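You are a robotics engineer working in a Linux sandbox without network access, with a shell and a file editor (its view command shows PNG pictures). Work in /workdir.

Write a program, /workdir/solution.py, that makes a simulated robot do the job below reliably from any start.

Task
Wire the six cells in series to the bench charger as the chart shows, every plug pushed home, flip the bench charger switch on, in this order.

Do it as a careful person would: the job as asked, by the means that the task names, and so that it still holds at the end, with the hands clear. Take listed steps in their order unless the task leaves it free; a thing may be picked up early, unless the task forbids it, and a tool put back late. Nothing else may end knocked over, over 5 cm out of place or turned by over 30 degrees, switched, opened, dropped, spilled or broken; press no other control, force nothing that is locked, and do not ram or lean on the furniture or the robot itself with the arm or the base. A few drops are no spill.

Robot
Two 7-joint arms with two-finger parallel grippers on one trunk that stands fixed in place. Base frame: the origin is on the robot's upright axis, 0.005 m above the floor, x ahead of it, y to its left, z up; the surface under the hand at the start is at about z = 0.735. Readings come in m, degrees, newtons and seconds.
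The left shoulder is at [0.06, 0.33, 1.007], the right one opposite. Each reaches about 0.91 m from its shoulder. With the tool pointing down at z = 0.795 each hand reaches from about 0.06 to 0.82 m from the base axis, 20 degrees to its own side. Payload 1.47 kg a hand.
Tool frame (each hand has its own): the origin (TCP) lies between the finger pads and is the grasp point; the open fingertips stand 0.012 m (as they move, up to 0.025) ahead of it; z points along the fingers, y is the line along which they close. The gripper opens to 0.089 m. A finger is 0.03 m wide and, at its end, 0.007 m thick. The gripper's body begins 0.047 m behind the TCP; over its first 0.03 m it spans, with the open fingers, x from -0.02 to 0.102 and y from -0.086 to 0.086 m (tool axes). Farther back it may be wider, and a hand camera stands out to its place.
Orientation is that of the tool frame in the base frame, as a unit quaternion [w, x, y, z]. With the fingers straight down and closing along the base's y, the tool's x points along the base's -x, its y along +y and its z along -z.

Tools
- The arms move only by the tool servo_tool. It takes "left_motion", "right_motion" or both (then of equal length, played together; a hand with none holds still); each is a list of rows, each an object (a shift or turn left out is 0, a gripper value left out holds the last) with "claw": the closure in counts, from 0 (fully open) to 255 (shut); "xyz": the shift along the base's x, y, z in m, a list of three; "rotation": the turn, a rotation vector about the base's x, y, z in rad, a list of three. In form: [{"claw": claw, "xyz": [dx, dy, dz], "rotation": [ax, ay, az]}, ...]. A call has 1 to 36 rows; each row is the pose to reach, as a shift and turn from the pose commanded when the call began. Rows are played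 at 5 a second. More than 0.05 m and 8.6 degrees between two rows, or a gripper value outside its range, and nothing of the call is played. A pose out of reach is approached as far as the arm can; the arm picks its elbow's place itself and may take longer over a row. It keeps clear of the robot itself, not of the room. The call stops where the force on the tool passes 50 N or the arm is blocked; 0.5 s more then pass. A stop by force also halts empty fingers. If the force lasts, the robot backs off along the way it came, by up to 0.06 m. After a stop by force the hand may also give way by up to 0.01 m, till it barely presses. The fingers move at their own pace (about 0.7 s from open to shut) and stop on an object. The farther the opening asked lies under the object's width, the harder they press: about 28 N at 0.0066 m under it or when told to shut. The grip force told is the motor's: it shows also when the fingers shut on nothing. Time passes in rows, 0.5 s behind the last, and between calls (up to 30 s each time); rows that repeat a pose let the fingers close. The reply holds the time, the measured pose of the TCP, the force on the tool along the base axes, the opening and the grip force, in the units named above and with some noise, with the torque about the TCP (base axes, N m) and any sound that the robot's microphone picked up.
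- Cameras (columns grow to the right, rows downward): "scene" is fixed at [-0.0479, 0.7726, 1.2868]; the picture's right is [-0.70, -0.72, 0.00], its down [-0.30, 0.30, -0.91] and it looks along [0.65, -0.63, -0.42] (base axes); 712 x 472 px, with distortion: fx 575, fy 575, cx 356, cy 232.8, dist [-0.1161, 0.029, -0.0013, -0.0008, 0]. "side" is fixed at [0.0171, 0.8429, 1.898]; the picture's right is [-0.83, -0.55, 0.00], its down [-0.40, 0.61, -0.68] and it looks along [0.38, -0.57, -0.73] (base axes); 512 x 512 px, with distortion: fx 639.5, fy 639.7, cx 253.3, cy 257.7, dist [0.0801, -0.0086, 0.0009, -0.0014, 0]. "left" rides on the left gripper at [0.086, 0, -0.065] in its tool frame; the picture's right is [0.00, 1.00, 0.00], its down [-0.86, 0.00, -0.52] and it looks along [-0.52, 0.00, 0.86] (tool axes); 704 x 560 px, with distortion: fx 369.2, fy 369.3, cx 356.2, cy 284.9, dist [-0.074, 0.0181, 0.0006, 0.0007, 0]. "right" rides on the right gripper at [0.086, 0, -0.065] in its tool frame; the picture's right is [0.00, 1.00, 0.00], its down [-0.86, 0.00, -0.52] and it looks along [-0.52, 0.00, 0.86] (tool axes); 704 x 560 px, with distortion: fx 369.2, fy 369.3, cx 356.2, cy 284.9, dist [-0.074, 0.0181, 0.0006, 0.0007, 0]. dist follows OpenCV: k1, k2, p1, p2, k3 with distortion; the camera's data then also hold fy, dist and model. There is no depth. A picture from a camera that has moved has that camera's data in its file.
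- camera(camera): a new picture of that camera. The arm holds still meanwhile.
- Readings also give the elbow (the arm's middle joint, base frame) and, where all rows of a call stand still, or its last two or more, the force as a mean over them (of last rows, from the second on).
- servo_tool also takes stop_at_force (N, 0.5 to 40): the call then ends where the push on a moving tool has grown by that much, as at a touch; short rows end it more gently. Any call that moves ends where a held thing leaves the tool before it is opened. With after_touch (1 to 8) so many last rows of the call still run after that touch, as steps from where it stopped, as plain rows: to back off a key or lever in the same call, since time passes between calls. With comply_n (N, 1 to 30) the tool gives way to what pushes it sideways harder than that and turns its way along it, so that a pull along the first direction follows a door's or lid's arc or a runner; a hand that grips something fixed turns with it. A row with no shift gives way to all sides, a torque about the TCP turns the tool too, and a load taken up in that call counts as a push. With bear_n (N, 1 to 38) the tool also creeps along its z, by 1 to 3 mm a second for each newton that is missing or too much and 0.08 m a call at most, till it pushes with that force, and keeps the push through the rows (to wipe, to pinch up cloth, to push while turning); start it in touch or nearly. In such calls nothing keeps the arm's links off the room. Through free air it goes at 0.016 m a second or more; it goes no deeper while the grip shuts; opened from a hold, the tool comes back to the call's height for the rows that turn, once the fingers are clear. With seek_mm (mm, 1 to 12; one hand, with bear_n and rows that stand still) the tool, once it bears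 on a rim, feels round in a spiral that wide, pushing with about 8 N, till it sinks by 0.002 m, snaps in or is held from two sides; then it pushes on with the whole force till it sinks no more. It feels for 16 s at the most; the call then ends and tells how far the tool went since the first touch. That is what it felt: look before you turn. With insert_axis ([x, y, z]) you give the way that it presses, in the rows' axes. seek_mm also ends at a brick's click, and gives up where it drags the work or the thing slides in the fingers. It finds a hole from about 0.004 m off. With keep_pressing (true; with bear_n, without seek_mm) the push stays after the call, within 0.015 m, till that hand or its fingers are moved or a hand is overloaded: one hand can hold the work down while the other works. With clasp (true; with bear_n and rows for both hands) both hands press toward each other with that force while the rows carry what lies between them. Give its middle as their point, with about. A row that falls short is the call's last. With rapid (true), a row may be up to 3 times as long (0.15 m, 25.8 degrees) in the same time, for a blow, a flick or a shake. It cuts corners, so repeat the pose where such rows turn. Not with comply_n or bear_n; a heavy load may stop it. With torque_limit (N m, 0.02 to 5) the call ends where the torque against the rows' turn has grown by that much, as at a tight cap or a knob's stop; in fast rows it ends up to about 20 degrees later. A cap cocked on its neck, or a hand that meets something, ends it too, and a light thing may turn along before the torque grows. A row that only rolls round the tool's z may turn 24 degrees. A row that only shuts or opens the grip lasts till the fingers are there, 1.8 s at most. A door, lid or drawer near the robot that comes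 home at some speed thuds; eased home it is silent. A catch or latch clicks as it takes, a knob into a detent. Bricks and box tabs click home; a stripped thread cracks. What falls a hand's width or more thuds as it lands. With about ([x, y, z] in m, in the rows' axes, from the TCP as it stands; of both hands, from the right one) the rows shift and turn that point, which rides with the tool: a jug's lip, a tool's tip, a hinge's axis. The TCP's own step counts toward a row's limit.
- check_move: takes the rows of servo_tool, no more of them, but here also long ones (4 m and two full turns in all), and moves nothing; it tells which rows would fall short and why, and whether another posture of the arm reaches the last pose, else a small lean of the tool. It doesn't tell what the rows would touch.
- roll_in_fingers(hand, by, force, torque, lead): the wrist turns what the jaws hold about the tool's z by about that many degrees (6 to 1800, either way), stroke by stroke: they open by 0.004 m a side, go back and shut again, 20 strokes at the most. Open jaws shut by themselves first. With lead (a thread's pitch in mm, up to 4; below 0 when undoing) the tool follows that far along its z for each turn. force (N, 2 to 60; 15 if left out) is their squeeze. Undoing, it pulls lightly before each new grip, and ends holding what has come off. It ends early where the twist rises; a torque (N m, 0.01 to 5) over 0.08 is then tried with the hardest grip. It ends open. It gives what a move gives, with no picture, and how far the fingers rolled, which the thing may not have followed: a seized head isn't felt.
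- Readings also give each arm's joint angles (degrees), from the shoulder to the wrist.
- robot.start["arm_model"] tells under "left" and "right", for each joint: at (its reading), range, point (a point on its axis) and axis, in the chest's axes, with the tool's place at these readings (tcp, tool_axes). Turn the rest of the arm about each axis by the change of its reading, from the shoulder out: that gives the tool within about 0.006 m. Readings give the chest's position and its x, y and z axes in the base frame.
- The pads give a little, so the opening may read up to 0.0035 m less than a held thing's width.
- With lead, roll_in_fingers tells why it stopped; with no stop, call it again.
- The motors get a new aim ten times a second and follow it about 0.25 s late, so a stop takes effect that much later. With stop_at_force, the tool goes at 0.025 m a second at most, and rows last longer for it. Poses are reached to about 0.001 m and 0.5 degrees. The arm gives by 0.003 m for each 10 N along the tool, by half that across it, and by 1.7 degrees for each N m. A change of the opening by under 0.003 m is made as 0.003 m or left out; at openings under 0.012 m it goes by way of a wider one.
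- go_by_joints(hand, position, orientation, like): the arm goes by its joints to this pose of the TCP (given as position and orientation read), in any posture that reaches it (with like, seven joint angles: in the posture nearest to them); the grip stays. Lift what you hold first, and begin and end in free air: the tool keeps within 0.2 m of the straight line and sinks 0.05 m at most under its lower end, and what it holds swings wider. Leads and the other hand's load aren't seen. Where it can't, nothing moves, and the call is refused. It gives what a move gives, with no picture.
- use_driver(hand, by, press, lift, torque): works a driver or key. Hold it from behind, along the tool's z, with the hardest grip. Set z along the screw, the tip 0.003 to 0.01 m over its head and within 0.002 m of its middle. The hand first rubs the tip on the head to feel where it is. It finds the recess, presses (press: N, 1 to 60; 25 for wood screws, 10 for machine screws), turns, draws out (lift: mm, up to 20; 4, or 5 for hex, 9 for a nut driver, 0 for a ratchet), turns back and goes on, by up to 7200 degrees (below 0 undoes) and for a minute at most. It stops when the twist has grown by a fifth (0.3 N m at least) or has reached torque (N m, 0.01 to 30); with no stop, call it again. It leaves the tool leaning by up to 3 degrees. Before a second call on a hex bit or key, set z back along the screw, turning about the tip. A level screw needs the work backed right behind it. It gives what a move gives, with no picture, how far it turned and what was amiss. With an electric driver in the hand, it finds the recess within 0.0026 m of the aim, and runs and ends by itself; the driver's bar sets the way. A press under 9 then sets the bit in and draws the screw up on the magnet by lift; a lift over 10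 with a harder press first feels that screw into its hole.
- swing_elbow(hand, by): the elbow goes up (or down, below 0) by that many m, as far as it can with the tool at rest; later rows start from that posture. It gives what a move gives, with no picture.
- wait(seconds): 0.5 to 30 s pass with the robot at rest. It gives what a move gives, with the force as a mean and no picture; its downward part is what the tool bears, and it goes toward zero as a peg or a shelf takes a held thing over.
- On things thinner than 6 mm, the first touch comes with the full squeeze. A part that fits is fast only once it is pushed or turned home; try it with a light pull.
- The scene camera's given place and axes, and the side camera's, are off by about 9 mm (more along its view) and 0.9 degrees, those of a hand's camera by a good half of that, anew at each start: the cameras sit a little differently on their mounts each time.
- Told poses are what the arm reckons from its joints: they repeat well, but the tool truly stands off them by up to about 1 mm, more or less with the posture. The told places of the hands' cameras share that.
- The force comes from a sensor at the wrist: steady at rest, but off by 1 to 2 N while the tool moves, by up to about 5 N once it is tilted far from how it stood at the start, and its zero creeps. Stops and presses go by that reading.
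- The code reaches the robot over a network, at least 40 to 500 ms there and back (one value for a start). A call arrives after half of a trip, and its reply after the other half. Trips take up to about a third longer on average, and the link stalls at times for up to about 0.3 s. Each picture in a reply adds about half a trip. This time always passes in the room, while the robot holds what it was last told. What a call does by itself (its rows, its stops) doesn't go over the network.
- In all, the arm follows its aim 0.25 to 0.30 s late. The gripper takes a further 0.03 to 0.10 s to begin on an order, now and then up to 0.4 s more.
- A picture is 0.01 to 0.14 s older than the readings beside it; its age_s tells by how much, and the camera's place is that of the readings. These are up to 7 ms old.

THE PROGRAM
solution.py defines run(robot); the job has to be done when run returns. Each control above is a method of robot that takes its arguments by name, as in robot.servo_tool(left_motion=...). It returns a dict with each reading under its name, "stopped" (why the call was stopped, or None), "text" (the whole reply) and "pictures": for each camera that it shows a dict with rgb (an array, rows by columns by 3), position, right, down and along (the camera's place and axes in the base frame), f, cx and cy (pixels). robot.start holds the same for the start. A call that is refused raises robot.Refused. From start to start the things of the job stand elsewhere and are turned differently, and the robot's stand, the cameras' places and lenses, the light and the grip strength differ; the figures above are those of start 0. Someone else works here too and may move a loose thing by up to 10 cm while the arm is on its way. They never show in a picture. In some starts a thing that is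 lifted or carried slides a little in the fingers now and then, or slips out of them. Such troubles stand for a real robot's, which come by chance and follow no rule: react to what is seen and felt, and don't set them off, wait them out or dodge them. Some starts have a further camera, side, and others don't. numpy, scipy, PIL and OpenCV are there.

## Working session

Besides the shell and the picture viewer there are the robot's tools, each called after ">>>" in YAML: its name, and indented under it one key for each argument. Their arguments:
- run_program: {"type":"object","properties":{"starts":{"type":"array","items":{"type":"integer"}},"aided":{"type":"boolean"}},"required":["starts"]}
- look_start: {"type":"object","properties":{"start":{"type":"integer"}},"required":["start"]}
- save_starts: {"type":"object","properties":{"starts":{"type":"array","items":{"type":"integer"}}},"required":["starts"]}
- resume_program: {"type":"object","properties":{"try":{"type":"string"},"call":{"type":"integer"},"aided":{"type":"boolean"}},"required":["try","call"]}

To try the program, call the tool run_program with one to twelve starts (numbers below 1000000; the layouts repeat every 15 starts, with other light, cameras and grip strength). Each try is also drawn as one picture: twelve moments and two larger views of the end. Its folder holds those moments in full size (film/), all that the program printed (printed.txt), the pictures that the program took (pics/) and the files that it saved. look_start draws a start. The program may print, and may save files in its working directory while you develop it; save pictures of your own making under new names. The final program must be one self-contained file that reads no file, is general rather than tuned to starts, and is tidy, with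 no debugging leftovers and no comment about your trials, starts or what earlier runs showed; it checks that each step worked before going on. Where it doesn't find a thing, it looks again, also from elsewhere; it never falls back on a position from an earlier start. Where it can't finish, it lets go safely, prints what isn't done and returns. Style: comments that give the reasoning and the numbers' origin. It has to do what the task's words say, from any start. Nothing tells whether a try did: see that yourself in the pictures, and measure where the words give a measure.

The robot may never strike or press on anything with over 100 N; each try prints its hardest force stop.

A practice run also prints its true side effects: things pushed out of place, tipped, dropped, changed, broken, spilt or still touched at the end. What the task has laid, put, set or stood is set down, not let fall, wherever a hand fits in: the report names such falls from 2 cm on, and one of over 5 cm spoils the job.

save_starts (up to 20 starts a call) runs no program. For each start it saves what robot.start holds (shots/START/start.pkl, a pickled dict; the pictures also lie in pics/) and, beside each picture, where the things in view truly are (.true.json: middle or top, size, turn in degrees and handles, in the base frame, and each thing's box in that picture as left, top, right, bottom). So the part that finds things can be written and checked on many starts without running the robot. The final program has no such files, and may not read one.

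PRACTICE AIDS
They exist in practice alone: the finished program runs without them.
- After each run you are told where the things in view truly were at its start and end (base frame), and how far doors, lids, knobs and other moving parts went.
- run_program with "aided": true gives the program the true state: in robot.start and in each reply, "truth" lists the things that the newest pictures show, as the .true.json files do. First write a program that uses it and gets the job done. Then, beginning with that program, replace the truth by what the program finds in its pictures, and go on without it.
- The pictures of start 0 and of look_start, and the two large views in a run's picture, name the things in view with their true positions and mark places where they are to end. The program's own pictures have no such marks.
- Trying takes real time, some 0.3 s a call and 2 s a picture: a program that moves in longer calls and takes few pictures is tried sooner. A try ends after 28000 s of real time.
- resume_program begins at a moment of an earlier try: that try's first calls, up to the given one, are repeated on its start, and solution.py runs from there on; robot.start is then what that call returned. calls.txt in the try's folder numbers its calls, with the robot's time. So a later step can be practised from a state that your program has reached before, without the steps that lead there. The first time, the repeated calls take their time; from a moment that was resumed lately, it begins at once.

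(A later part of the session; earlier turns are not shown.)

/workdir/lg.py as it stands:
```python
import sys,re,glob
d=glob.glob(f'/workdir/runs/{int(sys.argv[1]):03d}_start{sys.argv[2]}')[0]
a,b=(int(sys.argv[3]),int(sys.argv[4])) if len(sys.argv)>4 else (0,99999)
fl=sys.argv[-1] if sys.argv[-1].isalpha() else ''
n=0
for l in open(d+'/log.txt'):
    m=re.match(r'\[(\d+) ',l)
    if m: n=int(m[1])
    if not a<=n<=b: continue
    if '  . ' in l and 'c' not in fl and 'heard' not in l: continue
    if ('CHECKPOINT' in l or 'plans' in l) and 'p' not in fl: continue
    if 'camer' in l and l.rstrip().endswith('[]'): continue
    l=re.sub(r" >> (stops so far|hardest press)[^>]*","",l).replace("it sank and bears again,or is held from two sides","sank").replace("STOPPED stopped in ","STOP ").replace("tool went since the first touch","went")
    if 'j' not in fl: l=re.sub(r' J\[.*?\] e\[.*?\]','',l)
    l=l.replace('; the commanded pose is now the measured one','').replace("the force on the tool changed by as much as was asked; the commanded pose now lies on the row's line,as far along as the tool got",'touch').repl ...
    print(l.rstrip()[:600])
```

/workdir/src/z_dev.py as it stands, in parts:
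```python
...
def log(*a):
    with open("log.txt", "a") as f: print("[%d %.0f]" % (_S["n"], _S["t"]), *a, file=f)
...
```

```bash
cd /workdir && python sm.py 12; python sm.py 14
```

```text
== runs/012_start0
[37] pick(0.44,-0.24 s0.94) [52]lean3@42 s0.98 [74]lean19@-16 s0.96 R49 s0.90 L39 s1.00 ag(1.1,-0.6 s0.93) [83]c+(0.9) in5>20(4.0,-0.6) ag(-0.1,0.3 s0.93) [92]1+(0.6) in6>19(-0.7,-0.3)
[105] pick(0.38,0.19 s0.93) [120]lean9@-112 s0.98 [136]lean10@-41 s1.00 R39 s0.91 L39 s0.93 ag(1.5,-1.0 s0.92) [145]1-(1.1) in6>20(0.5,-0.3) ag(-0.3,0.4 s1.00) [154]2+(1.2) in6>20(-1.1,-0.8)
[169] pick(0.49,0.37 s0.93) [185]lean9@-111 s0.98 [201]lean11@-46 s1.00 R39 s0.97 L39 s0.86 ag(0.2,0.6 s0.96) [210]2-(0.9) in7>19(0.4,-0.5) ag(0.1,0.1 s1.00) [219]3+(1.1) in6>20(-0.7,-0.4)
[234] pick(0.61,-0.37 s0.92) [251]lean3@4 s1.00 [271]lean19@-23 s0.77 R48 s0.87 L40 s0.90 ag(0.7,-0.5 s1.00) [280]c-(0.2) in6>20(2.6,-0.7) ag(0.1,-0.1 s0.90) [289]6-(1.4) in6>22(-0.5,0.8)
[303] pick(0.58,0.45 s0.93) [318]lean9@-111 s0.96 [334]lean11@-42 s0.98 R39 s0.90 L40 s0.93 ag(0.3,-0.6 s0.96) [343]6+(0.7) in6>19(-0.7,-0.6) ag(-0.5,0.6 s1.00) [354]5-(1.6) in7>20(-0.9,0.1)
[369] pick(0.72,0.32 s0.95) [384]lean9@-20 s0.98 [400]lean17@-3 s1.00 R40 s1.00 L40 s1.00 ag(0.3,-0.3 s0.90) [409]5+(0.7) in7>19(-0.6,-0.7) ag(0.5,0.9 s0.72) [420]4-(1.7) in6>20(-1.0,0.3)
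[433] pick(0.74,0.41 s0.95) [449]lean68@175 s0.06
   !![449] TROUBLE the hanging blue plug could not be measured
    [468]lean30@180 s0.28
   !![468] TROUBLE the hanging blue plug could not be measured
    [485]lean0@-174 s0.62
   !![485] TROUBLE the hanging blue plug could not be measured
    [502]lean50@175 s0.26
   !![502] TROUBLE the hanging blue plug could not be measured
    [519]lean0@-162 s0.62
   !![519] TROUBLE the hanging blue plug could not be measured
   !![522] Traceback (most recent call last):
   
== runs/012_start13
[37] pick(0.44,-0.25 s0.98) [54]lean7@-24 s0.98 [78]lean11@-28 s0.98 R40 s0.97 L38 s0.88 ag(1.1,-0.3 s0.96) [87]c+(1.3) in5>19(1.1,-1.2) ag(-0.1,-0.4 s0.97) [98]1+(1.3) in6>20(-1.5,0.8)
[111] pick(0.47,0.18 s0.90) [128]lean9@-108 s0.98 [144]lean10@-43 s1.00 R38 s0.86 L40 s0.97 ag(0.2,0.1 s0.93) [153]1-(1.2) in2>18(1.3,-0.2) ag(0.3,-0.6 s0.93) [163]2+(0.8) in6>19(-1.1,0.2)
[178] pick(0.50,0.32 s0.91) [194]lean9@-109 s0.96 [210]lean10@-42 s1.00 R41 s0.96 L39 s0.91 ag(-1.7,2.1 s0.90) [219]2-(1.1) in0>7(4.7,-2.1)
   !![222] Traceback (most recent call last):
   
== runs/012_start2
[37] pick(0.55,-0.29 s0.96) [53]lean3@64 s0.98 [77]lean10@-6 s0.89 R41 s0.97 L40 s0.97 ag(0.9,-0.7 s1.00) [86]c+(0.5) in5>19(-1.0,0.1) ag(0.2,-0.3 s0.97) [95]1+(0.2) in3>20(-0.3,-0.2)
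[109] pick(0.47,0.36 s0.92) [124]lean8@-108 s0.98 [140]lean9@-46 s0.98 R37 s0.97 L40 s1.00 ag(0.2,-0.1 s0.96) [149]1-(0.4) in5>19(0.6,-1.1) ag(-0.0,-0.0 s1.00) [159]2+(0.5) in6>19(-0.6,0.1)
[174] pick(0.54,0.28 s0.91) [190]lean8@-25 s0.89 [206]lean18@-0 s0.96 R38 s0.89 L38 s1.00 ag(1.1,-0.5 s0.88) [215]2-(0.3) in6
   ![220] STOPPED stopped in row 2 (right hand): the force on the tool passed its limit at 50 N (the readings are from after the stop); the commanded pose is now the measured one >
   >23(-0.2,0.5) ag(0.4,-0.2 s1.00) [226]3+(0.3) in6>20(-0.9,-0.2)
[240] pick(0.38,-0.31 s0.92) [255]lean17@-33 s0.96 [279]lean15@-58 s0.98 R38 s0.87 L41 s0.86 ag(0.6,-0.6 s0.97) [288]c-(0.6) in6>20(-0.6,0.1) ag(0.1,0.0 s1.00) [297]6-(0.1) in7>21(-0.1,-0.5)
[312] pick(0.66,0.41 s0.91) [328]lean4@86 s0.98 [344]lean11@45 s1.00 R39 s0.97 L40 s1.00 ag(0.5,-0.5 s0.97) [353]6+(0.4) in6>19(-0.3,-1.5) ag(0.3,-0.3 s1.00) [362]5-(0.2) in7>33(-0.1,-0.3)
[375] pick(0.74,0.28 s0.94) [390]lean13@5 s0.53
   !![390] TROUBLE the hanging blue plug could not be measured
    [413]lean9@-11 s0.85 [429]lean15@-20 s0.98 R39 s0.89 L39 s0.93 ag(0.4,-0.3 s0.93) [438]5+(0.1) in6>20(-0.4,-0.4) ag(1.0,0.6 s0.58) [448]4-(0.1) in6>21(-0.1,-1.0)
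[466] pick(0.76,0.38 s0.93) [481]lean9@-18 s0.98 [497]lean12@-16 s0.98 R39 s1.00 L38 s0.97 ag(1.0,-0.9 s0.92) [506]4+(0.2) in6>19(-0.1,0.2) ag(0.6,-0.4 s0.97) [517]3-(0.4) in6>19(-0.6,-0.3)
== runs/012_start7
[37] pick(0.54,-0.37 s0.96) [52]lean3@42 s1.00 [76]lean19@-20 s0.89 R48 s0.90 L38 s0.97 ag(0.5,-0.8 s0.96) [85]c+(1.2) in6>22(2.0,-0.5) ag(0.8,-0.4 s0.92) [94]1+(1.1) in6>19(0.1,-0.5)
[107] pick(0.44,0.37 s0.94) [123]lean8@-105 s0.91 [139]lean14@-33 s0.98
   !![142] TROUBLE the fingers missed the hanging blue plug
    [159]lean13@-40 s0.98
   !![162] TROUBLE the fingers missed the hanging blue plug
    [179]lean13@-40 s0.98
   !![182] TROUBLE the fingers missed the hanging blue plug
    [199]lean13@-40 s1.00
   !![202] TROUBLE the fingers missed the hanging blue plug
    [219]lean13@-42 s0.98
   !![222] TROUBLE the fingers missed the hanging blue plug
   !![225] Traceback (most recent call last):
   
== runs/014_start101
[37] pick(0.41,-0.21 s0.96) [54]lean12@-16 s0.98 [74]lean9@-104 s0.98 R39 s0.97 L41 s0.97 ag(-0.0,0.1 s1.00) [83]c+(0.6) in2 P16>18(1.2,0.1) ag(1.1,-0.8 s1.00) [92]1+(0.5) in5 P16 P26 P37>20(0.1,2.0)
[106] pick(0.41,0.25 s0.91) [123]lean9@-29 s1.00 [139]lean16@-1 s1.00 R39 s0.96 L39 s0.97 ag(-0.1,0.4 s0.93) [148]1-(2.9) in2 P16>18(1.2,0.4) ag(1.0,-0.8 s0.90) [156]2+(0.2) in5 P16 P26 P37 ag(-7.2,2.8 s0.65)
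   !![165] NOTE no snap; depth 0.015638569385693524
    P16 P26 P37>22(-3.0,-6.3)
[182] pick(0.43,0.37 s0.94) [197]lean15@106 s0.96 [213]lean12@-103 s0.98 R39 s1.00 L41 s0.97 ag(0.4,-0.2 s1.00) [222]2-(7.2) in6 P16 P26 P37 ag(-9.5,5.3 s0.52)
   !![229] NOTE no snap; depth 0.01465499913926116
    P16 P26 P37>19(11.3,0.4) ag(0.8,-0.3 s0.97) [242]3+(2.1) in2 P16 P26 P37 ag(-6.1,2.4 s0.61)
   !![249] NOTE no snap; depth 0.014085320243269028
    P16 P26>20(3.0,0.3)
[265] pick(0.61,-0.46 s0.86) [280]lean3@-10 s1.00 [304]lean19@-68 s1.00 R37 s0.97 L38 s0.94 ag(0.5,-0.3 s0.97) [313]c-(0.6) in1 P16 P26 P37>25(3.7,-0.0) ag(0.9,-0.5 s1.00) [323]6-(0.4) in3 P16 P26>19(1.2,2.2)
[338] pick(0.55,0.32 s0.93) [353]lean9@-109 s1.00 [369]lean10@-50 s1.00 R38 s1.00 L42 s0.97 ag(0.6,-0.2 s0.97) [378]6+(3.9) in2 P16 P26>19(2.8,1.1) ag(0.7,-0.8 s1.00) [387]5-(0.2) in6 P16 P26 P37 ag(-3.3,2.0 s0.34)
   !![396] NOTE no snap; depth 0.014746636561163484
    P16 P26 P37 ag(-8.8,5.3 s0.55)
   !![407] TROUBLE the plug did not snap into 5-
    ag(-4.2,1.1 s0.94) [417]5-(5.0) in0 P16 P26 P37 ag(1.1,-2.1 s0.50)
   !![424] NOTE no snap; depth 0.014366560456958721
    P16 P26 P37 ag(-1.9,-0.4 s0.50)
   !![434] TROUBLE the plug did not snap into 5-
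    ag(0.0,-1.1 s0.57) [444]5-(4.5) in3 P16 P26 P37 ag(-4.4,1.2 s0.48)
   !![451] NOTE no snap; depth 0.015479278114647332
    P16 P26 P37 ag(-0.8,-0.4 s0.57)
   !![462] TROUBLE the plug did not snap into 5-
    ag(2.5,-3.1 s0.93) [472]5-(0.6) in1 P16 P26 P37 ag(-3.0,2.1 s0.46)
   !![479] NOTE no snap; depth 0.014245876853891448
    P16 P26 P37 ag(-1.4,-0.7 s0.54)
   !![490] TROUBLE the plug did not snap into 5-
    ag(-0.0,-1.7 s0.86) [500]5-(3.0) in6 P16 P26 P37 ag(-9.5,5.8 s0.62)
   !![508] NOTE no snap; depth 0.01538418329424951
    P16 P26 P37 ag(-7.7,0.6 s0.68)
   !![519] TROUBLE the plug did not snap into 5-
    ag(0.3,-4.0 s0.89) [529]5-(4.4) in-0 P16 P26 P37 ag(-9.2,7.1 s0.48)
   !![536] NOTE no snap; depth 0.013916678286183148
    P16 P26 P37 ag(-7.6,5.0 s0.53)
   !![547] TROUBLE the plug did not snap into 5-
   
== runs/014_start102
[37] pick(0.53,-0.31 s0.95) [52]lean3@19 s0.91 [74]lean17@-63 s0.98 R37 s0.84 L39 s0.90 ag(0.9,-0.3 s0.97) [83]c+(0.5) in5 P16 P26>19(1.9,0.4) ag(0.0,-0.3 s0.95) [92]1+(0.9) in6 P16 P26 P37 ag(-10.8,5.7 s0.13)
   !![99] NOTE no snap; depth 0.01780849823310804
    P16>18(-0.3,0.6)
[114] pick(0.58,0.43 s0.91) [131]lean8@-34 s0.94 [147]lean16@1 s0.98 R39 s0.97 L39 s0.97 ag(0.9,-0.5 s0.94) in6 P16 P26 P37 ag(-2.8,1.6 s0.95)
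   !![163] NOTE no snap; depth 0.006615255506664308
   !![164] TROUBLE the plug did not snap into 1-
    R33 s1.00 L42 s1.00 ag(1.0,-1.0 s0.96) in6 P16 P26 P37 ag(-0.4,-0.2 s0.71)
   !![183] NOTE no snap; depth 0.0070183039354291266
    P16
   !![189] TROUBLE the plug slipped out of the right hand
   !![196] TROUBLE a move of the right hand fell short (out of reach)
    [213]lean39@-129 s1.00
   !![213] TROUBLE the hanging blue plug could not be measured
    [230]lean39@-82 s0.94
   !![230] TROUBLE the hanging blue plug could not be measured
    [247]lean38@-160 s1.00
   !![247] TROUBLE the hanging blue plug could not be measured
   
== runs/014_start103
[37] pick(0.44,-0.25 s0.96) [53]lean6@-17 s0.98 [77]lean9@-70 s0.96 R38 s1.00 L39 s1.00 ag(1.1,-0.3 s0.96) [86]c+(0.4) in7 P16>19(1.1,-0.1) ag(0.2,-0.7 s0.86) [94]1+(0.6) in6 P16 P26 P37 ag(-7.9,5.2 s0.50)
   !![103] NOTE no snap; depth 0.015069922353752596
    P16 P26 P37 ag(-9.2,4.1 s0.60)>21(1.0,-1.4)
[123] pick(0.47,0.18 s0.89) [138]lean9@-109 s0.91 [154]lean11@-42 s0.98 R38 s0.97 L42 s0.90 ag(0.1,-0.0 s0.85) [163]1-(2.3) in2 P16>19(1.4,-0.0) ag(0.2,-0.1 s0.95) [171]2+(0.8) in6 P16 P26>18(9.6,-2.3)
[184] pick(0.49,0.36 s0.89) [199]lean8@-30 s0.98 [215]lean16@2 s0.98 R41 s0.96 L38 s1.00 ag(0.7,-0.4 s0.97) [224]2-(4.4) in6 P16>18(0.6,-0.3) ag(0.4,-0.3 s0.97) [233]3+(0.4) in6 P16 P26 P37 ag(2.7,-3.2 s0.45)
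   !![240] NOTE no snap; depth 0.01667096918329325
   !![243] TROUBLE a move of the left hand fell short (out of reach)
   !![253] Traceback (most recent call last):
   
== runs/014_start104
[37] pick(0.53,-0.36 s0.96) [52]lean4@29 s0.98 [76]lean19@-69 s0.94 R38 s0.88 L42 s0.96 ag(1.2,-0.9 s1.00) [85]c+(0.3) in7 P16>19(0.3,0.3) ag(0.1,-0.4 s0.93) [94]1+(0.7) in7 P16>19(0.8,-1.1)
[107] pick(0.42,0.29 s0.93) [124]lean9@-26 s1.00 [140]lean17@6 s0.91 R39 s0.90 L39 s1.00 ag(0.2,-0.1 s0.94) [149]1-(0.3) in6 P16 P26 P37 ag(-10.4,2.4 s0.64)
   !![158] NOTE no snap; depth 0.015494605224381397
   !![161] TROUBLE a move of the right hand fell short (out of reach)
   ![169] STOPPED stopped in row 14 (left hand): the held thing left the tool; the commanded pose is now the measured one >> heard: thud
   !![169] TROUBLE a move of the left hand fell short (stopped in row 14 (left hand): the held thing left the tool; the commanded pose is now the measured one)
[184] pick(0.41,0.13 s0.94) [201]lean35@4 s0.94 [217]lean16@-167 s0.96 R70 s0.94 L38 s1.00
   !![223] TROUBLE a blue plug sits badly in the fingers
    [240]lean46@3 s0.89
   !![240] TROUBLE the hanging blue plug could not be measured
    [257]lean37@81 s0.45
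   !![257] TROUBLE the hanging blue plug could not be measured
    [274]lean45@-28 s0.57
   !![274] TROUBLE the hanging blue plug could not be measured
   
== runs/014_start105
[37] pick(0.44,-0.24 s0.95) [52]lean3@48 s0.94 [74]lean21@-62 s0.98 R38 s0.93 L38 s0.83 ag(0.6,-0.5 s0.97) [83]c+(0.4) in6 P16 P26>19(2.3,0.4) ag(0.7,-0.5 s0.97) [92]1+(0.9) in6 P16 P26>19(2.5,0.5)
[105] pick(0.38,0.19 s0.93) [120]lean9@-113 s0.96 [136]lean11@-44 s1.00 R38 s0.89 L43 s0.97 ag(0.6,-0.3 s0.92) [145]1-(1.1) in1 P16>18(1.5,-0.0) ag(0.4,-0.3 s1.00) [153]2+(0.3) in6 P16 P26>19(10.8,0.5)
[166] pick(0.49,0.37 s0.93) [181]lean9@-108 s0.98 [197]lean11@-41 s0.98 R36 s0.86 L42 s0.90 ag(-1.7,0.8 s0.96) [206]2-(4.5) in1 P16 P26>18(-4.5,-1.0) ag(2.0,-1.5 s0.97) [217]3+(0.7) in2 P16 P26 P37 ag(1.6,-2.3 s0.47)
   !![225] NOTE no snap; depth 0.014777212929615202
    P16 P26 P37 ag(-7.8,4.7 s0.54)
   !![236] TROUBLE the plug did not snap into 3+
    ag(0.5,-1.3 s0.71) [246]3+(6.7) in6 P16 P26 P37 ag(7.3,-8.2 s0.45)
   !![253] NOTE no snap; depth 0.01506466206824253
    P16 P26 P37 ag(7.5,-8.0 s0.45)
   !![264] TROUBLE the plug did not snap into 3+
    ag(1.6,-2.2 s0.79) [274]3+(7.2) in5 P16 P26 P37 ag(-11.0,5.6 s0.50)
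   !![281] NOTE no snap; depth 0.01402617024938213
    P16 P26 P37 ag(-5.5,2.1 s0.52)
   !![292] TROUBLE the plug did not snap into 3+
    ag(-6.5,3.1 s0.89) [302]3+(6.0) in6 P16 P26 P37 ag(0.6,-1.8 s0.55)
   !![311] NOTE no snap; depth 0.01492916073540862
    P16 P26 P37 ag(-13.6,-1.0 s0.63)
   !![322] TROUBLE the plug did not snap into 3+
    ag(-0.1,-0.8 s0.84) [332]3+(3.5) in2 P16 P26 P37 ag(-7.4,4.2 s0.73)
   !![340] NOTE no snap; depth 0.013291103245841485
    P16 P26 P37 ag(-4.1,1.2 s0.67)
   !![350] TROUBLE the plug did not snap into 3+
    ag(0.2,2.0 s0.75) in1 P16 P26 P37 ag(1.0,-1.8 s0.64)
   !![367] NOTE no snap; depth 0.007848737907900638
    P16 P26 P37 ag(-20.0,8.0 s0.19)
   !![379] TROUBLE the plug did not snap into 3+
   
== runs/014_start106
[37] pick(0.60,-0.32 s0.96) [52]lean3@51 s0.94 [76]lean20@-63 s0.94 R38 s1.00 L38 s0.84 ag(0.3,0.2 s1.00) [85]c+(0.7) in5 P16 P26>19(1.1,-1.4) ag(1.0,-0.8 s0.91) [95]1+(0.9) in6 P16>18(-0.4,0.3)
[109] pick(0.43,0.23 s0.94) [124]lean7@-107 s0.98 [140]lean9@-47 s1.00 R39 s1.00 L40 s1.00 ag(0.8,-0.3 s0.96) [149]1-(0.3) in7 P16>18(1.4,-0.2) ag(0.5,0.0 s0.84) [157]2+(0.6) in6 P16 P26>19(1.0,0.5)
[170] pick(0.46,0.36 s0.92) [187]lean9@-110 s0.98 [203]lean11@-45 s1.00 R41 s0.87 L42 s0.90 ag(-0.7,0.5 s1.00) [212]2-(1.5) in2 P16 P26 P37>20(7.1,-2.3) ag(0.7,-0.2 s0.96) [222]3+(0.4) in6 P16 P26 P37 ag(4.1,-4.7 s0.43)
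   !![230] NOTE no snap; depth 0.016592285790587802
   !![233] TROUBLE a move of the left hand fell short (out of reach)
   !![243] Traceback (most recent call last):
   
== runs/014_start108
[37] pick(0.41,-0.26 s0.95) [52]lean8@-6 s0.98 [76]lean19@-86 s0.98 R38 s0.87 L39 s0.97 ag(0.7,-1.0 s1.00) [85]c+(0.4) in6 P16 P26 P37 ag(-11.8,7.6 s0.04)
   !![94] NOTE no snap; depth 0.016145083887339595
    P16 P26>22(0.5,1.1) ag(0.2,0.8 s0.94) [106]1+(1.8) in2 P16 P26>19(3.8,-2.1)
[119] pick(0.47,0.40 s0.91) [136]lean8@-27 s1.00 [152]lean17@2 s0.98 R39 s0.81 L40 s0.87 ag(1.0,-0.8 s0.96) [161]1-(1.1) in6 P16 P26 P37 ag(-12.0,8.7 s0.48)
   !![169] NOTE no snap; depth 0.015924906820414364
   !![172] TROUBLE a move of the right hand fell short (out of reach)
    [193]lean24@-50 s0.96 R43 s0.81 L54 s0.91
   !![199] TROUBLE a blue plug sits badly in the fingers
    [220]lean41@21 s0.47
   !![220] TROUBLE the hanging blue plug could not be measured
    [237]lean42@12 s0.55
   !![237] TROUBLE the hanging blue plug could not be measured
    [254]lean40@2 s0.28
   !![254] TROUBLE the hanging blue plug could not be measured
    [271]lean40@15 s0.47
   !![271] TROUBLE the hanging blue plug could not be measured
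   
== runs/014_start109
[37] pick(0.52,-0.33 s0.99) [53]lean3@30 s1.00 [69]lean8@-25 s0.98 R38 s0.84 L39 s0.90 ag(0.7,-0.7 s0.96) [78]c+(0.2) in7 P16>18(0.7,-0.4) ag(0.0,0.1 s1.00) [88]1+(0.4) in2 P16>19(2.9,0.0)
[100] pick(0.42,0.37 s0.92) [115]lean12@-73 s0.57
   !![115] TROUBLE the hanging blue plug could not be measured
    [132]lean8@-88 s0.96 [148]lean10@-87 s0.98 R39 s0.88 L41 s0.86 ag(0.7,-0.4 s0.96) [157]1-(1.1) in6 P16 P26 P37>19(12.9,-4.4) ag(1.4,-2.1 s0.86) [168]2+(0.8) in1 P16 P26>17(4.4,-1.9)
[183] pick(0.60,0.30 s0.93) [200]lean12@-120 s0.98 [216]lean11@-47 s1.00 R38 s0.97 L43 s1.00 ag(0.7,-0.7 s0.96) [225]2-(1.1) in2 P16>18(1.5,-0.1) ag(0.6,-0.2 s0.97) [233]3+(0.2) in6 P16 P26>19(9.2,0.1)
[246] pick(0.46,-0.39 s0.91) [263]lean3@39 s0.94 [281]lean19@-65 s0.76 R39 s0.94 L38 s0.90 ag(0.4,-0.2 s0.96) [290]c-(0.0) in2 P16 P26>18(2.0,0.5) ag(0.8,-0.6 s0.83) [301]6-(0.7) in7 P16>19(0.1,-0.1)
[313] pick(0.59,0.25 s0.93) [328]lean8@-24 s0.89 [344]lean9@30 s1.00 R39 s0.89 L38 s0.91 ag(0.9,-0.2 s0.77) [353]6+(0.2) in6 P16>18(0.3,0.0) ag(0.4,-0.4 s1.00) [361]5-(0.4) in6 P16 P26 P37>20(11.5,6.0)
[375] pick(0.70,0.36 s0.93) [390]lean8@-27 s0.96 [406]lean15@1 s0.96 R40 s0.97 L38 s0.88 ag(0.4,-0.1 s0.92) [415]5+(9.2) in6 P16 P26>19(3.1,-4.5) ag(0.3,0.9 s0.77) [424]4-(0.5) in6 P16>19(-0.0,-0.4)
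[436] pick(0.71,0.24 s0.94) [451]lean15@-6 s0.96 [467]lean17@22 s0.91 R47 s0.97 L39 s0.80 ag(0.7,-0.7 s0.81) [476]4+(1.0) in2 P16>19(3.9,0.6) ag(0.7,-0.3 s0.91) [484]3-(4.3) in6 P16>19(0.2,-0.4)
== runs/014_start110
[37] pick(0.42,-0.14 s0.97) [53]lean22@-76 s0.85
   !![56] TROUBLE the fingers missed the hanging red plug
    [73]lean19@-73 s0.79 [89]lean6@83 s0.94 R39 s0.91 L31 s0.31
   !![95] TROUBLE a red plug sits badly in the fingers
    [118]lean42@-62 s0.83
   !![118] TROUBLE the hanging red plug could not be measured
    [135]lean41@-60 s0.98
   !![135] TROUBLE the hanging red plug could not be measured
    [152]lean41@-61 s0.91
   !![152] TROUBLE the hanging red plug could not be measured
    [169]lean41@-61 s0.85
   !![169] TROUBLE the hanging red plug could not be measured
   
== runs/014_start111
[37] pick(0.44,-0.21 s0.94) [53]lean13@-53 s0.94 [69]lean14@4 s0.98 R44 s0.89 L45 s0.79
   !![75] TROUBLE a red plug sits badly in the fingers
    [94]lean38@-101 s0.89
   !![94] TROUBLE the hanging red plug could not be measured
    [111]lean38@-101 s0.89
   !![111] TROUBLE the hanging red plug could not be measured
    [128]lean38@-101 s0.89
   !![128] TROUBLE the hanging red plug could not be measured
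    [145]lean38@-101 s0.91
   !![145] TROUBLE the hanging red plug could not be measured
    [162]lean38@-101 s0.91
   !![162] TROUBLE the hanging red plug could not be measured
   
== runs/014_start112
[37] pick(0.54,-0.37 s0.95) [53]lean3@37 s0.87 [77]lean19@-63 s0.89 R38 s0.81 L39 s0.83 ag(0.7,-0.4 s1.00) [86]c+(0.2) in6 P16>17(0.6,0.1) ag(0.4,-0.1 s0.94) [94]1+(0.4) in6 P16>19(0.5,-0.7)
[108] pick(0.44,0.37 s0.92) [125]lean9@-105 s0.98 [141]lean15@-38 s0.98 R38 s0.97 L42 s0.91 ag(0.4,0.3 s0.78) [150]1-(0.6) in8 P16>19(1.1,0.2) ag(0.2,0.4 s0.87) [159]2+(0.3) in2 P16 P26>19(10.0,-1.9)
[172] pick(0.43,0.28 s0.91) [189]lean9@-21 s0.81 [205]lean15@2 s0.98 R39 s0.96 L39 s0.88 ag(0.9,-0.5 s0.96) [214]2-(4.7) in5 P16 P26 P37 ag(-12.6,8.5 s0.41)
   !![221] NOTE no snap; depth 0.015009919294857954
    P16 P26 P37>19(-0.3,6.1) ag(0.5,-0.3 s0.94) [234]3+(0.6) in6 P16 P26 P37 ag(-9.0,5.2 s0.57)
   !![242] NOTE no snap; depth 0.015238400654084772
    P16 P26>20(4.4,8.2)
[257] pick(0.62,-0.44 s0.93) [273]lean3@11 s1.00 [297]lean8@-30 s1.00 R39 s0.97 L39 s0.97 ag(0.7,-0.3 s1.00) [306]c-(0.2) in2 P16 P26>19(0.9,-0.9) ag(0.3,-0.3 s0.97) [315]6-(0.4) in6 P16 P26 P37 ag(-3.8,1.5 s0.36)
   !![322] NOTE no snap; depth 0.01706337823423154
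    P16>20(2.1,0.9)
[335] pick(0.48,0.09 s0.91) [352]lean32@147 s0.94 [368]lean4@-123 s1.00 R38 s1.00 L39 s0.81 ag(0.0,-0.1 s0.91) [377]6+(2.7) in3 P16 P26 P37 ag(-8.6,5.0 s0.48)
   !![384] NOTE no snap; depth 0.016964641269086034
    P16>21(-2.6,-6.5) ag(-0.5,0.8 s0.79) [395]5-(3.3) in2 P16>19(0.5,-0.2)
[407] pick(0.76,0.31 s0.92) [422]lean9@-21 s1.00 [438]lean12@-19 s0.96 R39 s0.90 L40 s0.88 ag(0.7,-0.3 s0.96) [447]5+(2.3) in2 P16>18(1.4,0.1) ag(1.0,-1.2 s0.91) [455]4-(0.2) in7 P16>19(0.8,-0.6)
[468] pick(0.70,0.20 s0.90) [483]lean11@-28 s0.89 [499]lean17@4 s0.96 R38 s0.97 L39 s0.76 ag(1.6,1.5 s0.86) [508]4+(1.3) in4 P16 P26 P37 ag(-11.1,3.7 s0.48)
   !![517] NOTE no snap; depth 0.016868640214309893
    P16 P26 P37>28(1.9,-2.0) ag(0.6,-0.5 s0.88) in2 P16 P26 P37 ag(-0.9,4.8 s0.32)
   !![537] NOTE no snap; depth 0.018
    P16
   !![543] TROUBLE the plug slipped out of the left hand
   !![553] Traceback (most recent call last):
   
== runs/014_start113
[37] pick(0.48,-0.23 s0.95) [52]lean0@148 s1.00 [78]lean19@-35 s0.98 R40 s0.62 L39 s1.00
   !![84] TROUBLE a red plug sits badly in the fingers
    [101]lean19@18 s0.94 R48 s0.97 L39 s1.00
   !![107] TROUBLE a red plug sits badly in the fingers
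    R48 s0.93 L39 s1.00 ag(1.6,-0.1 s1.00) [117]c+(0.3) in5 P16 P26>19(4.6,-1.9) ag(0.3,-0.1 s1.00) [128]1+(0.1) in2 P16 P26 P37>19(0.4,1.7)
[144] pick(0.46,0.34 s0.92) [159]lean9@-115 s0.94 [175]lean10@-43 s1.00 R38 s0.90 L41 s1.00 ag(0.9,-0.8 s0.93) [184]1-(1.8) in2 P16 P26 P37 ag(0.5,-1.4 s0.55)
   !![193] NOTE no snap; depth 0.014730321470769692
    P16 P26 P37>20(15.1,-5.7) ag(0.2,-0.1 s0.97) [206]2+(2.8) in7 P16 P26>20(-0.4,5.4)
[219] pick(0.48,0.27 s0.91) [234]lean9@-23 s0.96 [250]lean17@3 s1.00 R39 s0.86 L39 s1.00 ag(-0.4,0.2 s0.90) [259]2-(5.4) in5 P16 P26 P37 ag(-6.6,4.0 s0.54)
   !![266] NOTE no snap; depth 0.014157540595818419
   !![269] TROUBLE a move of the right hand fell short (out of reach)
    [286]lean22@-43 s0.96 R43 s0.87 L50 s0.29
   !![292] TROUBLE a blue plug sits badly in the fingers
    [309]lean42@20 s0.40
   !![309] TROUBLE the hanging blue plug could not be measured
    [326]lean42@30 s0.49
   !![326] TROUBLE the hanging blue plug could not be measured
    [343]lean39@-3 s0.49
   !![343] TROUBLE the hanging blue plug could not be measured
    [360]lean45@2 s1.00
   !![360] TROUBLE the hanging blue plug could not be measured
   
```

View /workdir/v/a.png

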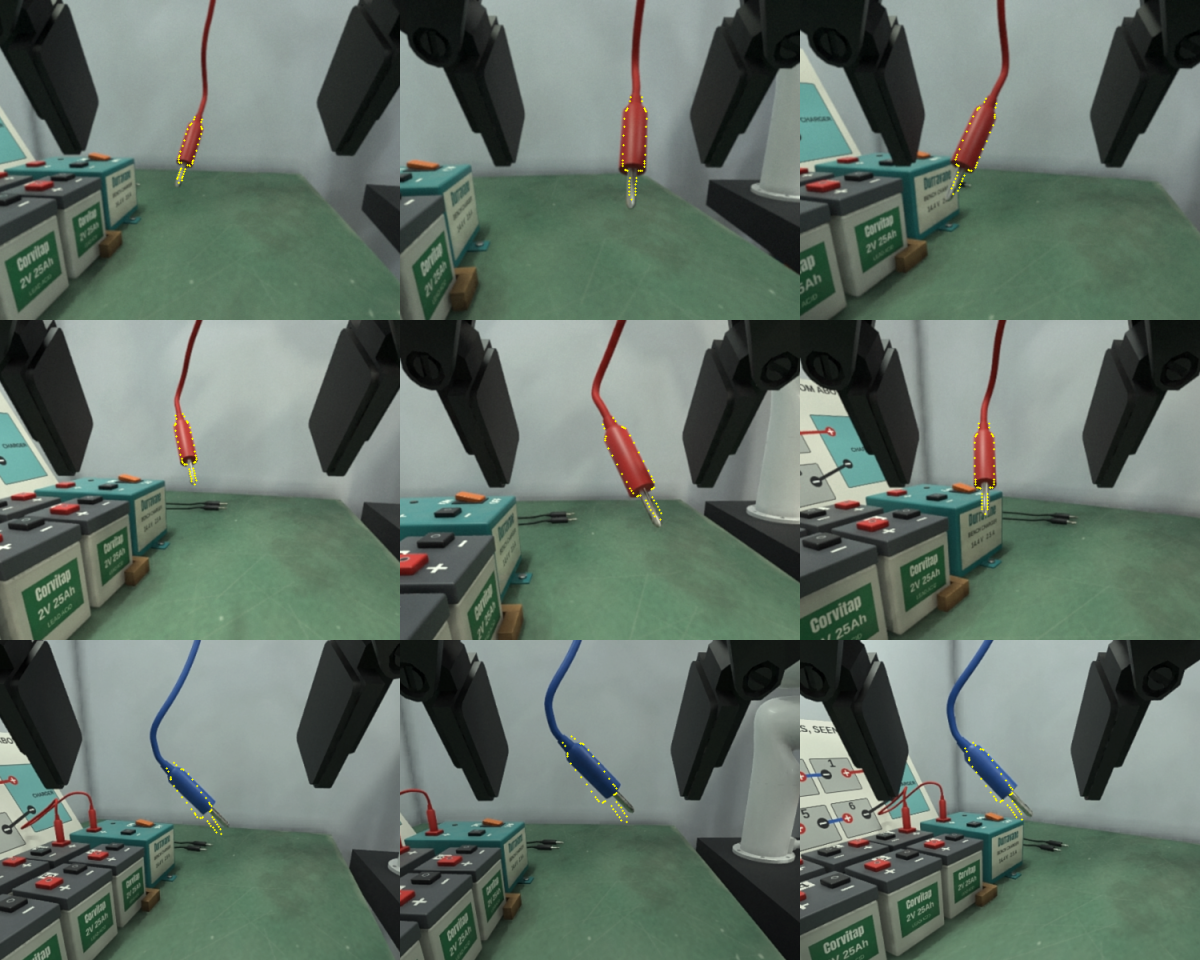

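```bash
cd /workdir && cat > grips.py <<'EOF'
import glob,re,numpy as np,sys
def nums(s): return [float(x) for x in re.findall(r'-?\d+\.\d*(?:e-?\d+)?',s)]
rows=[]
for d in sorted(sum([glob.glob('runs/%03d_start*'%int(a)) for a in sys.argv[1:]],[])):
    for l in open(d+'/log.txt'):
        m=re.match(r'\[(\d+) \d+\] held (\w+) (.*)',l)
        if not m: continue
        v=nums(m[3]);f,t=np.array(v[:3]),np.array(v[3:6])
        rows.append((d[5:],m[1],m[2],v[7],v[6],(f+0.02*t)[0]*1e3,(f+.02*t)[2]*1e3,([0.014,0,0.024]-f)@t*1e3,t[1]))
a=np.array([r[3:] for r in rows]);print(len(a),'slant score x20 z20 free ty');print(np.percentile(a,[0,5,50,95,100],axis=0).round(2))
for r in rows:
    if not(35<r[3]<44 and r[4]>0.7 and abs(r[5])<3 and 6<r[7]<11): print(r[:3],np.round(r[3:],2))
EOF
python grips.py 12 14; python lg.py 14 111 45 76; python lg.py 14 113 45 86;  python lg.py 14 110 45 96
```

```text
124 slant score x20 z20 free ty
[[ 3.090e+01  2.900e-01 -1.126e+01  5.160e+00  7.500e-01 -9.000e-02]
 [ 3.760e+01  8.100e-01 -1.230e+00  1.655e+01  5.020e+00 -1.000e-02]
 [ 3.895e+01  9.400e-01  2.800e-01  1.789e+01  6.460e+00 -0.000e+00]
 [ 4.810e+01  1.000e+00  1.430e+00  1.932e+01  7.870e+00  1.000e-02]
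 [ 6.980e+01  1.000e+00  4.660e+00  2.638e+01  8.800e+00  7.000e-02]]
('012_start0', '80', 'right') [4.930e+01 9.000e-01 2.000e-02 1.698e+01 4.820e+00 0.000e+00]
('012_start0', '80', 'left') [39.2   1.    0.46 16.6   5.71  0.  ]
('012_start0', '207', 'left') [ 3.930e+01  8.600e-01 -2.600e-01  1.712e+01  5.640e+00 -1.000e-02]
('012_start0', '277', 'right') [47.5   0.87  0.34 17.7   5.67  0.  ]
('012_start0', '340', 'left') [ 4.050e+01  9.300e-01 -1.800e-01  1.768e+01  6.000e+00 -1.000e-02]
('012_start0', '406', 'left') [39.5   1.    0.18 16.86  5.71 -0.  ]
('012_start13', '150', 'right') [37.6   0.86  0.78 16.46  5.96  0.  ]
('012_start2', '83', 'right') [ 4.10e+01  9.70e-01 -8.00e-01  1.75e+01  5.38e+00  1.00e-02]
('012_start2', '212', 'right') [38.4   0.89 -0.82 17.12  5.41  0.  ]
('012_start2', '350', 'left') [ 4.000e+01  1.000e+00 -6.260e+00  2.638e+01  8.800e+00  1.000e-02]
('012_start2', '435', 'right') [38.9   0.89 -2.76 19.34  5.84  0.  ]
('012_start2', '435', 'left') [ 3.930e+01  9.300e-01 -2.800e-01  1.722e+01  5.720e+00 -1.000e-02]
('012_start7', '82', 'right') [ 4.820e+01  9.000e-01 -3.000e-01  1.726e+01  4.850e+00  1.000e-02]
('014_start101', '145', 'right') [39.3   0.96  0.82 16.64  5.94  0.  ]
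('014_start101', '375', 'right') [3.840e+01 1.000e+00 2.800e-01 1.692e+01 5.930e+00 1.000e-02]
('014_start101', '375', 'left') [ 4.190e+01  9.700e-01 -1.260e+00  1.822e+01  5.500e+00 -1.000e-02]
('014_start102', '171', 'right') [33.4   1.    0.58 17.    6.78  0.  ]
('014_start103', '160', 'left') [42.2   0.9  -1.02 17.38  5.   -0.  ]
('014_start103', '221', 'right') [40.7   0.96  0.46 16.74  5.66  0.  ]
('014_start104', '82', 'left') [42.1   0.96  0.4  17.06  5.73  0.  ]
('014_start104', '223', 'right') [69.8   0.94  0.64 18.78  5.65 -0.  ]
('014_start105', '142', 'right') [38.5   0.89  0.94 16.26  5.8  -0.  ]
('014_start105', '203', 'left') [ 4.200e+01  9.000e-01 -2.600e-01  1.712e+01  5.350e+00 -1.000e-02]
('014_start106', '146', 'left') [39.6   1.    0.16 17.    5.77 -0.  ]
('014_start106', '209', 'left') [ 4.200e+01  9.000e-01 -4.800e-01  1.704e+01  5.140e+00 -1.000e-02]
('014_start108', '199', 'left') [ 5.410e+01  9.100e-01 -2.000e-01  1.896e+01  5.550e+00 -1.000e-02]
('014_start109', '154', 'left') [ 4.090e+01  8.600e-01 -8.000e-02  1.758e+01  5.930e+00  1.000e-02]
('014_start109', '287', 'left') [38.2   0.9  -0.28 16.4   5.18 -0.  ]
('014_start109', '350', 'right') [38.7   0.89  0.18 17.1   5.97  0.  ]
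('014_start109', '473', 'right') [4.690e+01 9.700e-01 7.000e-01 1.714e+01 5.590e+00 1.000e-02]
('014_start110', '95', 'left') [30.9   0.31 -5.76 15.74  2.76 -0.  ]
('014_start111', '75', 'right') [44.1   0.89 -0.22 18.04  5.82  0.  ]
('014_start111', '75', 'left') [ 45.     0.79 -11.26  25.14   3.11   0.07]
('014_start112', '444', 'right') [ 3.880e+01  9.000e-01 -1.420e+00  1.842e+01  5.980e+00  1.000e-02]
('014_start113', '84', 'right') [40.3   0.62 -9.42 22.44  3.74 -0.09]
('014_start113', '107', 'right') [ 4.83e+01  9.70e-01 -1.04e+00  1.89e+01  5.38e+00 -2.00e-02]
('014_start113', '114', 'right') [ 4.83e+01  9.30e-01 -8.40e-01  1.88e+01  5.46e+00 -1.00e-02]
('014_start113', '181', 'left') [ 4.10e+01  1.00e+00 -1.20e-01  1.77e+01  5.99e+00 -1.00e-02]
('014_start113', '292', 'left') [50.    0.29  4.66  5.16  0.75 -0.  ]
[47 74] hanging Plug([0.4681 0.0474 0.8512], [0.102 0.023 0.995], 0.95) guess [0.44  0.07  0.869]
[49 75] hanging Plug([0.4681 0.0474 0.8512], [0.102 0.023 0.995], 0.95) guess [0.44  0.07  0.869]
[51 78] hanging Plug([0.4568 0.0529 0.8529], [ 0.207 -0.014  0.978], 0.91) guess [0.4697 0.0477 0.8661]
[53 80] hanging Plug([0.4673 0.0606 0.8539], [0. 0. 1.], 0.96) guess [0.46   0.0527 0.8675]
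[53 80] fit Plug([0.4603 0.0731 0.8556], [ 0.132 -0.174  0.976], 0.94) from Plug([0.4597 0.0753 0.8555], [ 0.165 -0.318  0.934], 0.00)
[63 100] hanging Plug([0.4636 0.0239 0.9072], [0. 0. 1.], 0.91) guess [0.44  0.05  0.934]
[65 102] hanging Plug([0.4636 0.0239 0.9072], [0. 0. 1.], 0.91) guess [0.44  0.05  0.934]
[67 104] hanging Plug([0.4768 0.0157 0.9064], [0.033 0.099 0.995], 0.93) guess [0.4636 0.0239 0.9222]
[69 107] hanging Plug([0.4703 0.0282 0.9076], [0. 0. 1.], 0.94) guess [0.4773 0.0172 0.9213]
[69 107] fit Plug([0.4512 0.0243 0.9096], [0.233 0.018 0.972], 0.98) from Plug([0.4526 0.0241 0.9083], [0.19  0.045 0.981], 0.00)
[75 116] held right Plug([ 0.0137 -0.      0.0324], [-0.696  0.002 -0.718], 0.89) slant 44.1 tip [ 0.0263 -0.      0.0453]
[75 116] held left Plug([ 0.0028 -0.002   0.0393], [-0.703  0.074 -0.708], 0.79) slant 45.0 tip [ 0.0155 -0.0034  0.052 ]
[75 116] TROUBLE a red plug sits badly in the fingers
[46 70] hanging Plug([0.4441 0.1004 0.8601], [0. 0. 1.], 0.98) guess [0.44   0.07   0.8806]
[48 72] hanging Plug([0.4441 0.1004 0.8601], [0. 0. 1.], 0.98) guess [0.44   0.07   0.8806]
[50 75] hanging Plug([0.4463 0.0859 0.8581], [0. 0. 1.], 0.98) guess [0.4441 0.1004 0.8751]
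[52 77] hanging Plug([0.4462 0.0925 0.8585], [0. 0. 1.], 0.99) guess [0.4463 0.0859 0.8731]
[52 77] fit Plug([0.446  0.0927 0.8592], [-0.013  0.008  1.   ], 1.00) from Plug([0.4461 0.0927 0.8586], [0. 0. 1.], 0.00)
[62 97] hanging Plug([0.4582 0.0995 0.9266], [-0.014 -0.407  0.914], 0.85) guess [0.44   0.05   0.9456]
[64 99] hanging Plug([0.4548 0.0015 0.9233], [0. 0. 1.], 0.97) guess [0.44   0.05   0.9456]
[66 102] hanging Plug([0.4306 0.0444 0.9233], [-0.007 -0.208  0.978], 0.83) guess [0.44   0.05   0.9456]
[68 106] hanging Plug([0.4858 0.0616 0.9196], [-0.007 -0.208  0.978], 0.90) guess [0.44   0.05   0.9456]
[70 110] hanging Plug([0.4561 0.039  0.9224], [-0.004 -0.104  0.995], 0.92) guess [0.44   0.05   0.9456]
[72 115] hanging Plug([0.4563 0.0446 0.9226], [-0.007 -0.208  0.978], 0.92) guess [0.44   0.05   0.9456]
[74 118] hanging Plug([0.4563 0.0446 0.9226], [-0.007 -0.208  0.978], 0.92) guess [0.44   0.05   0.9456]
[76 121] hanging Plug([0.4667 0.0355 0.9222], [-0.032 -0.1    0.995], 0.93) guess [0.4562 0.0414 0.9373]
[78 123] hanging Plug([0.4562 0.0497 0.9231], [ 0.035 -0.205  0.978], 0.88) guess [0.4662 0.034  0.9371]
[78 123] fit Plug([0.4376 0.0448 0.9263], [ 0.263 -0.183  0.947], 0.98) from Plug([0.439  0.0451 0.9248], [ 0.172 -0.17   0.97 ], 0.00)
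[84 132] held right Plug([0.0034 0.001  0.0377], [-0.641 -0.086 -0.763], 0.62) slant 40.3 tip [0.0149 0.0025 0.0514]
[84 132] held left Plug([0.0131 0.0001 0.0328], [-0.63  -0.005 -0.776], 1.00) slant 39.1 tip [0.0245 0.0002 0.0468]
[84 132] TROUBLE a red plug sits badly in the fingers
[47 90] hanging Plug([0.4689 0.0475 0.8569], [0. 0. 1.], 0.95) guess [0.44   0.07   0.8606]
[49 92] hanging Plug([0.4689 0.0475 0.8569], [0. 0. 1.], 0.95) guess [0.44   0.07   0.8606]
[51 96] hanging Plug([0.4626 0.0522 0.8574], [ 0.104 -0.006  0.995], 0.93) guess [0.4689 0.0475 0.8719]
[53 99] hanging Plug([0.4766 0.0385 0.855 ], [-0.095 -0.044  0.995], 0.92) guess [0.4641 0.0521 0.8723]
[53 99] fit Plug([0.4616 0.0681 0.8593], [ 0.092 -0.361  0.928], 0.85) from Plug([0.4637 0.0646 0.8585], [ 0.069 -0.368  0.927], 0.00)
[56 107] TROUBLE the fingers missed the hanging red plug
[67 124] hanging Plug([0.464  0.0464 0.8568], [0. 0. 1.], 0.95) guess [0.44   0.07   0.8606]
[69 126] hanging Plug([0.464  0.0464 0.8568], [0. 0. 1.], 0.95) guess [0.44   0.07   0.8606]
[71 130] hanging Plug([0.4594 0.0297 0.8535], [ 0.104 -0.007  0.995], 0.94) guess [0.464  0.0464 0.8718]
[73 133] hanging Plug([0.471  0.0381 0.8549], [-0.097 -0.04   0.995], 0.92) guess [0.461  0.0296 0.8685]
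[73 133] fit Plug([0.4604 0.0583 0.8578], [ 0.094 -0.312  0.945], 0.79) from Plug([0.4615 0.0574 0.8569], [ 0.073 -0.376  0.924], 0.00)
[83 156] hanging Plug([0.5004 0.0527 0.9027], [0.007 0.104 0.995], 0.88) guess [0.44   0.05   0.9256]
[85 159] hanging Plug([0.5004 0.0527 0.9027], [0.007 0.104 0.995], 0.88) guess [0.44   0.05   0.9256]
[87 163] hanging Plug([0.4755 0.053  0.9068], [0.035 0.098 0.995], 0.91) guess [0.5005 0.0542 0.9176]
[89 166] hanging Plug([0.4931 0.0563 0.9043], [-0.014  0.104  0.995], 0.94) guess [0.476  0.0545 0.9217]
[89 166] fit Plug([0.4744 0.0542 0.9079], [0.012 0.095 0.995], 0.94) from Plug([0.4742 0.0535 0.9065], [0.013 0.108 0.994], 0.00)
[95 177] held right Plug([0.0134 0.0003 0.0336], [-0.627 -0.006 -0.779], 0.91) slant 38.8 tip [0.0247 0.0004 0.0476]
[95 177] held left Plug([0.0045 0.0001 0.0329], [-0.513 -0.003 -0.858], 0.31) slant 30.9 tip [0.0137 0.0002 0.0483]
[95 177] TROUBLE a red plug sits badly in the fingers
```

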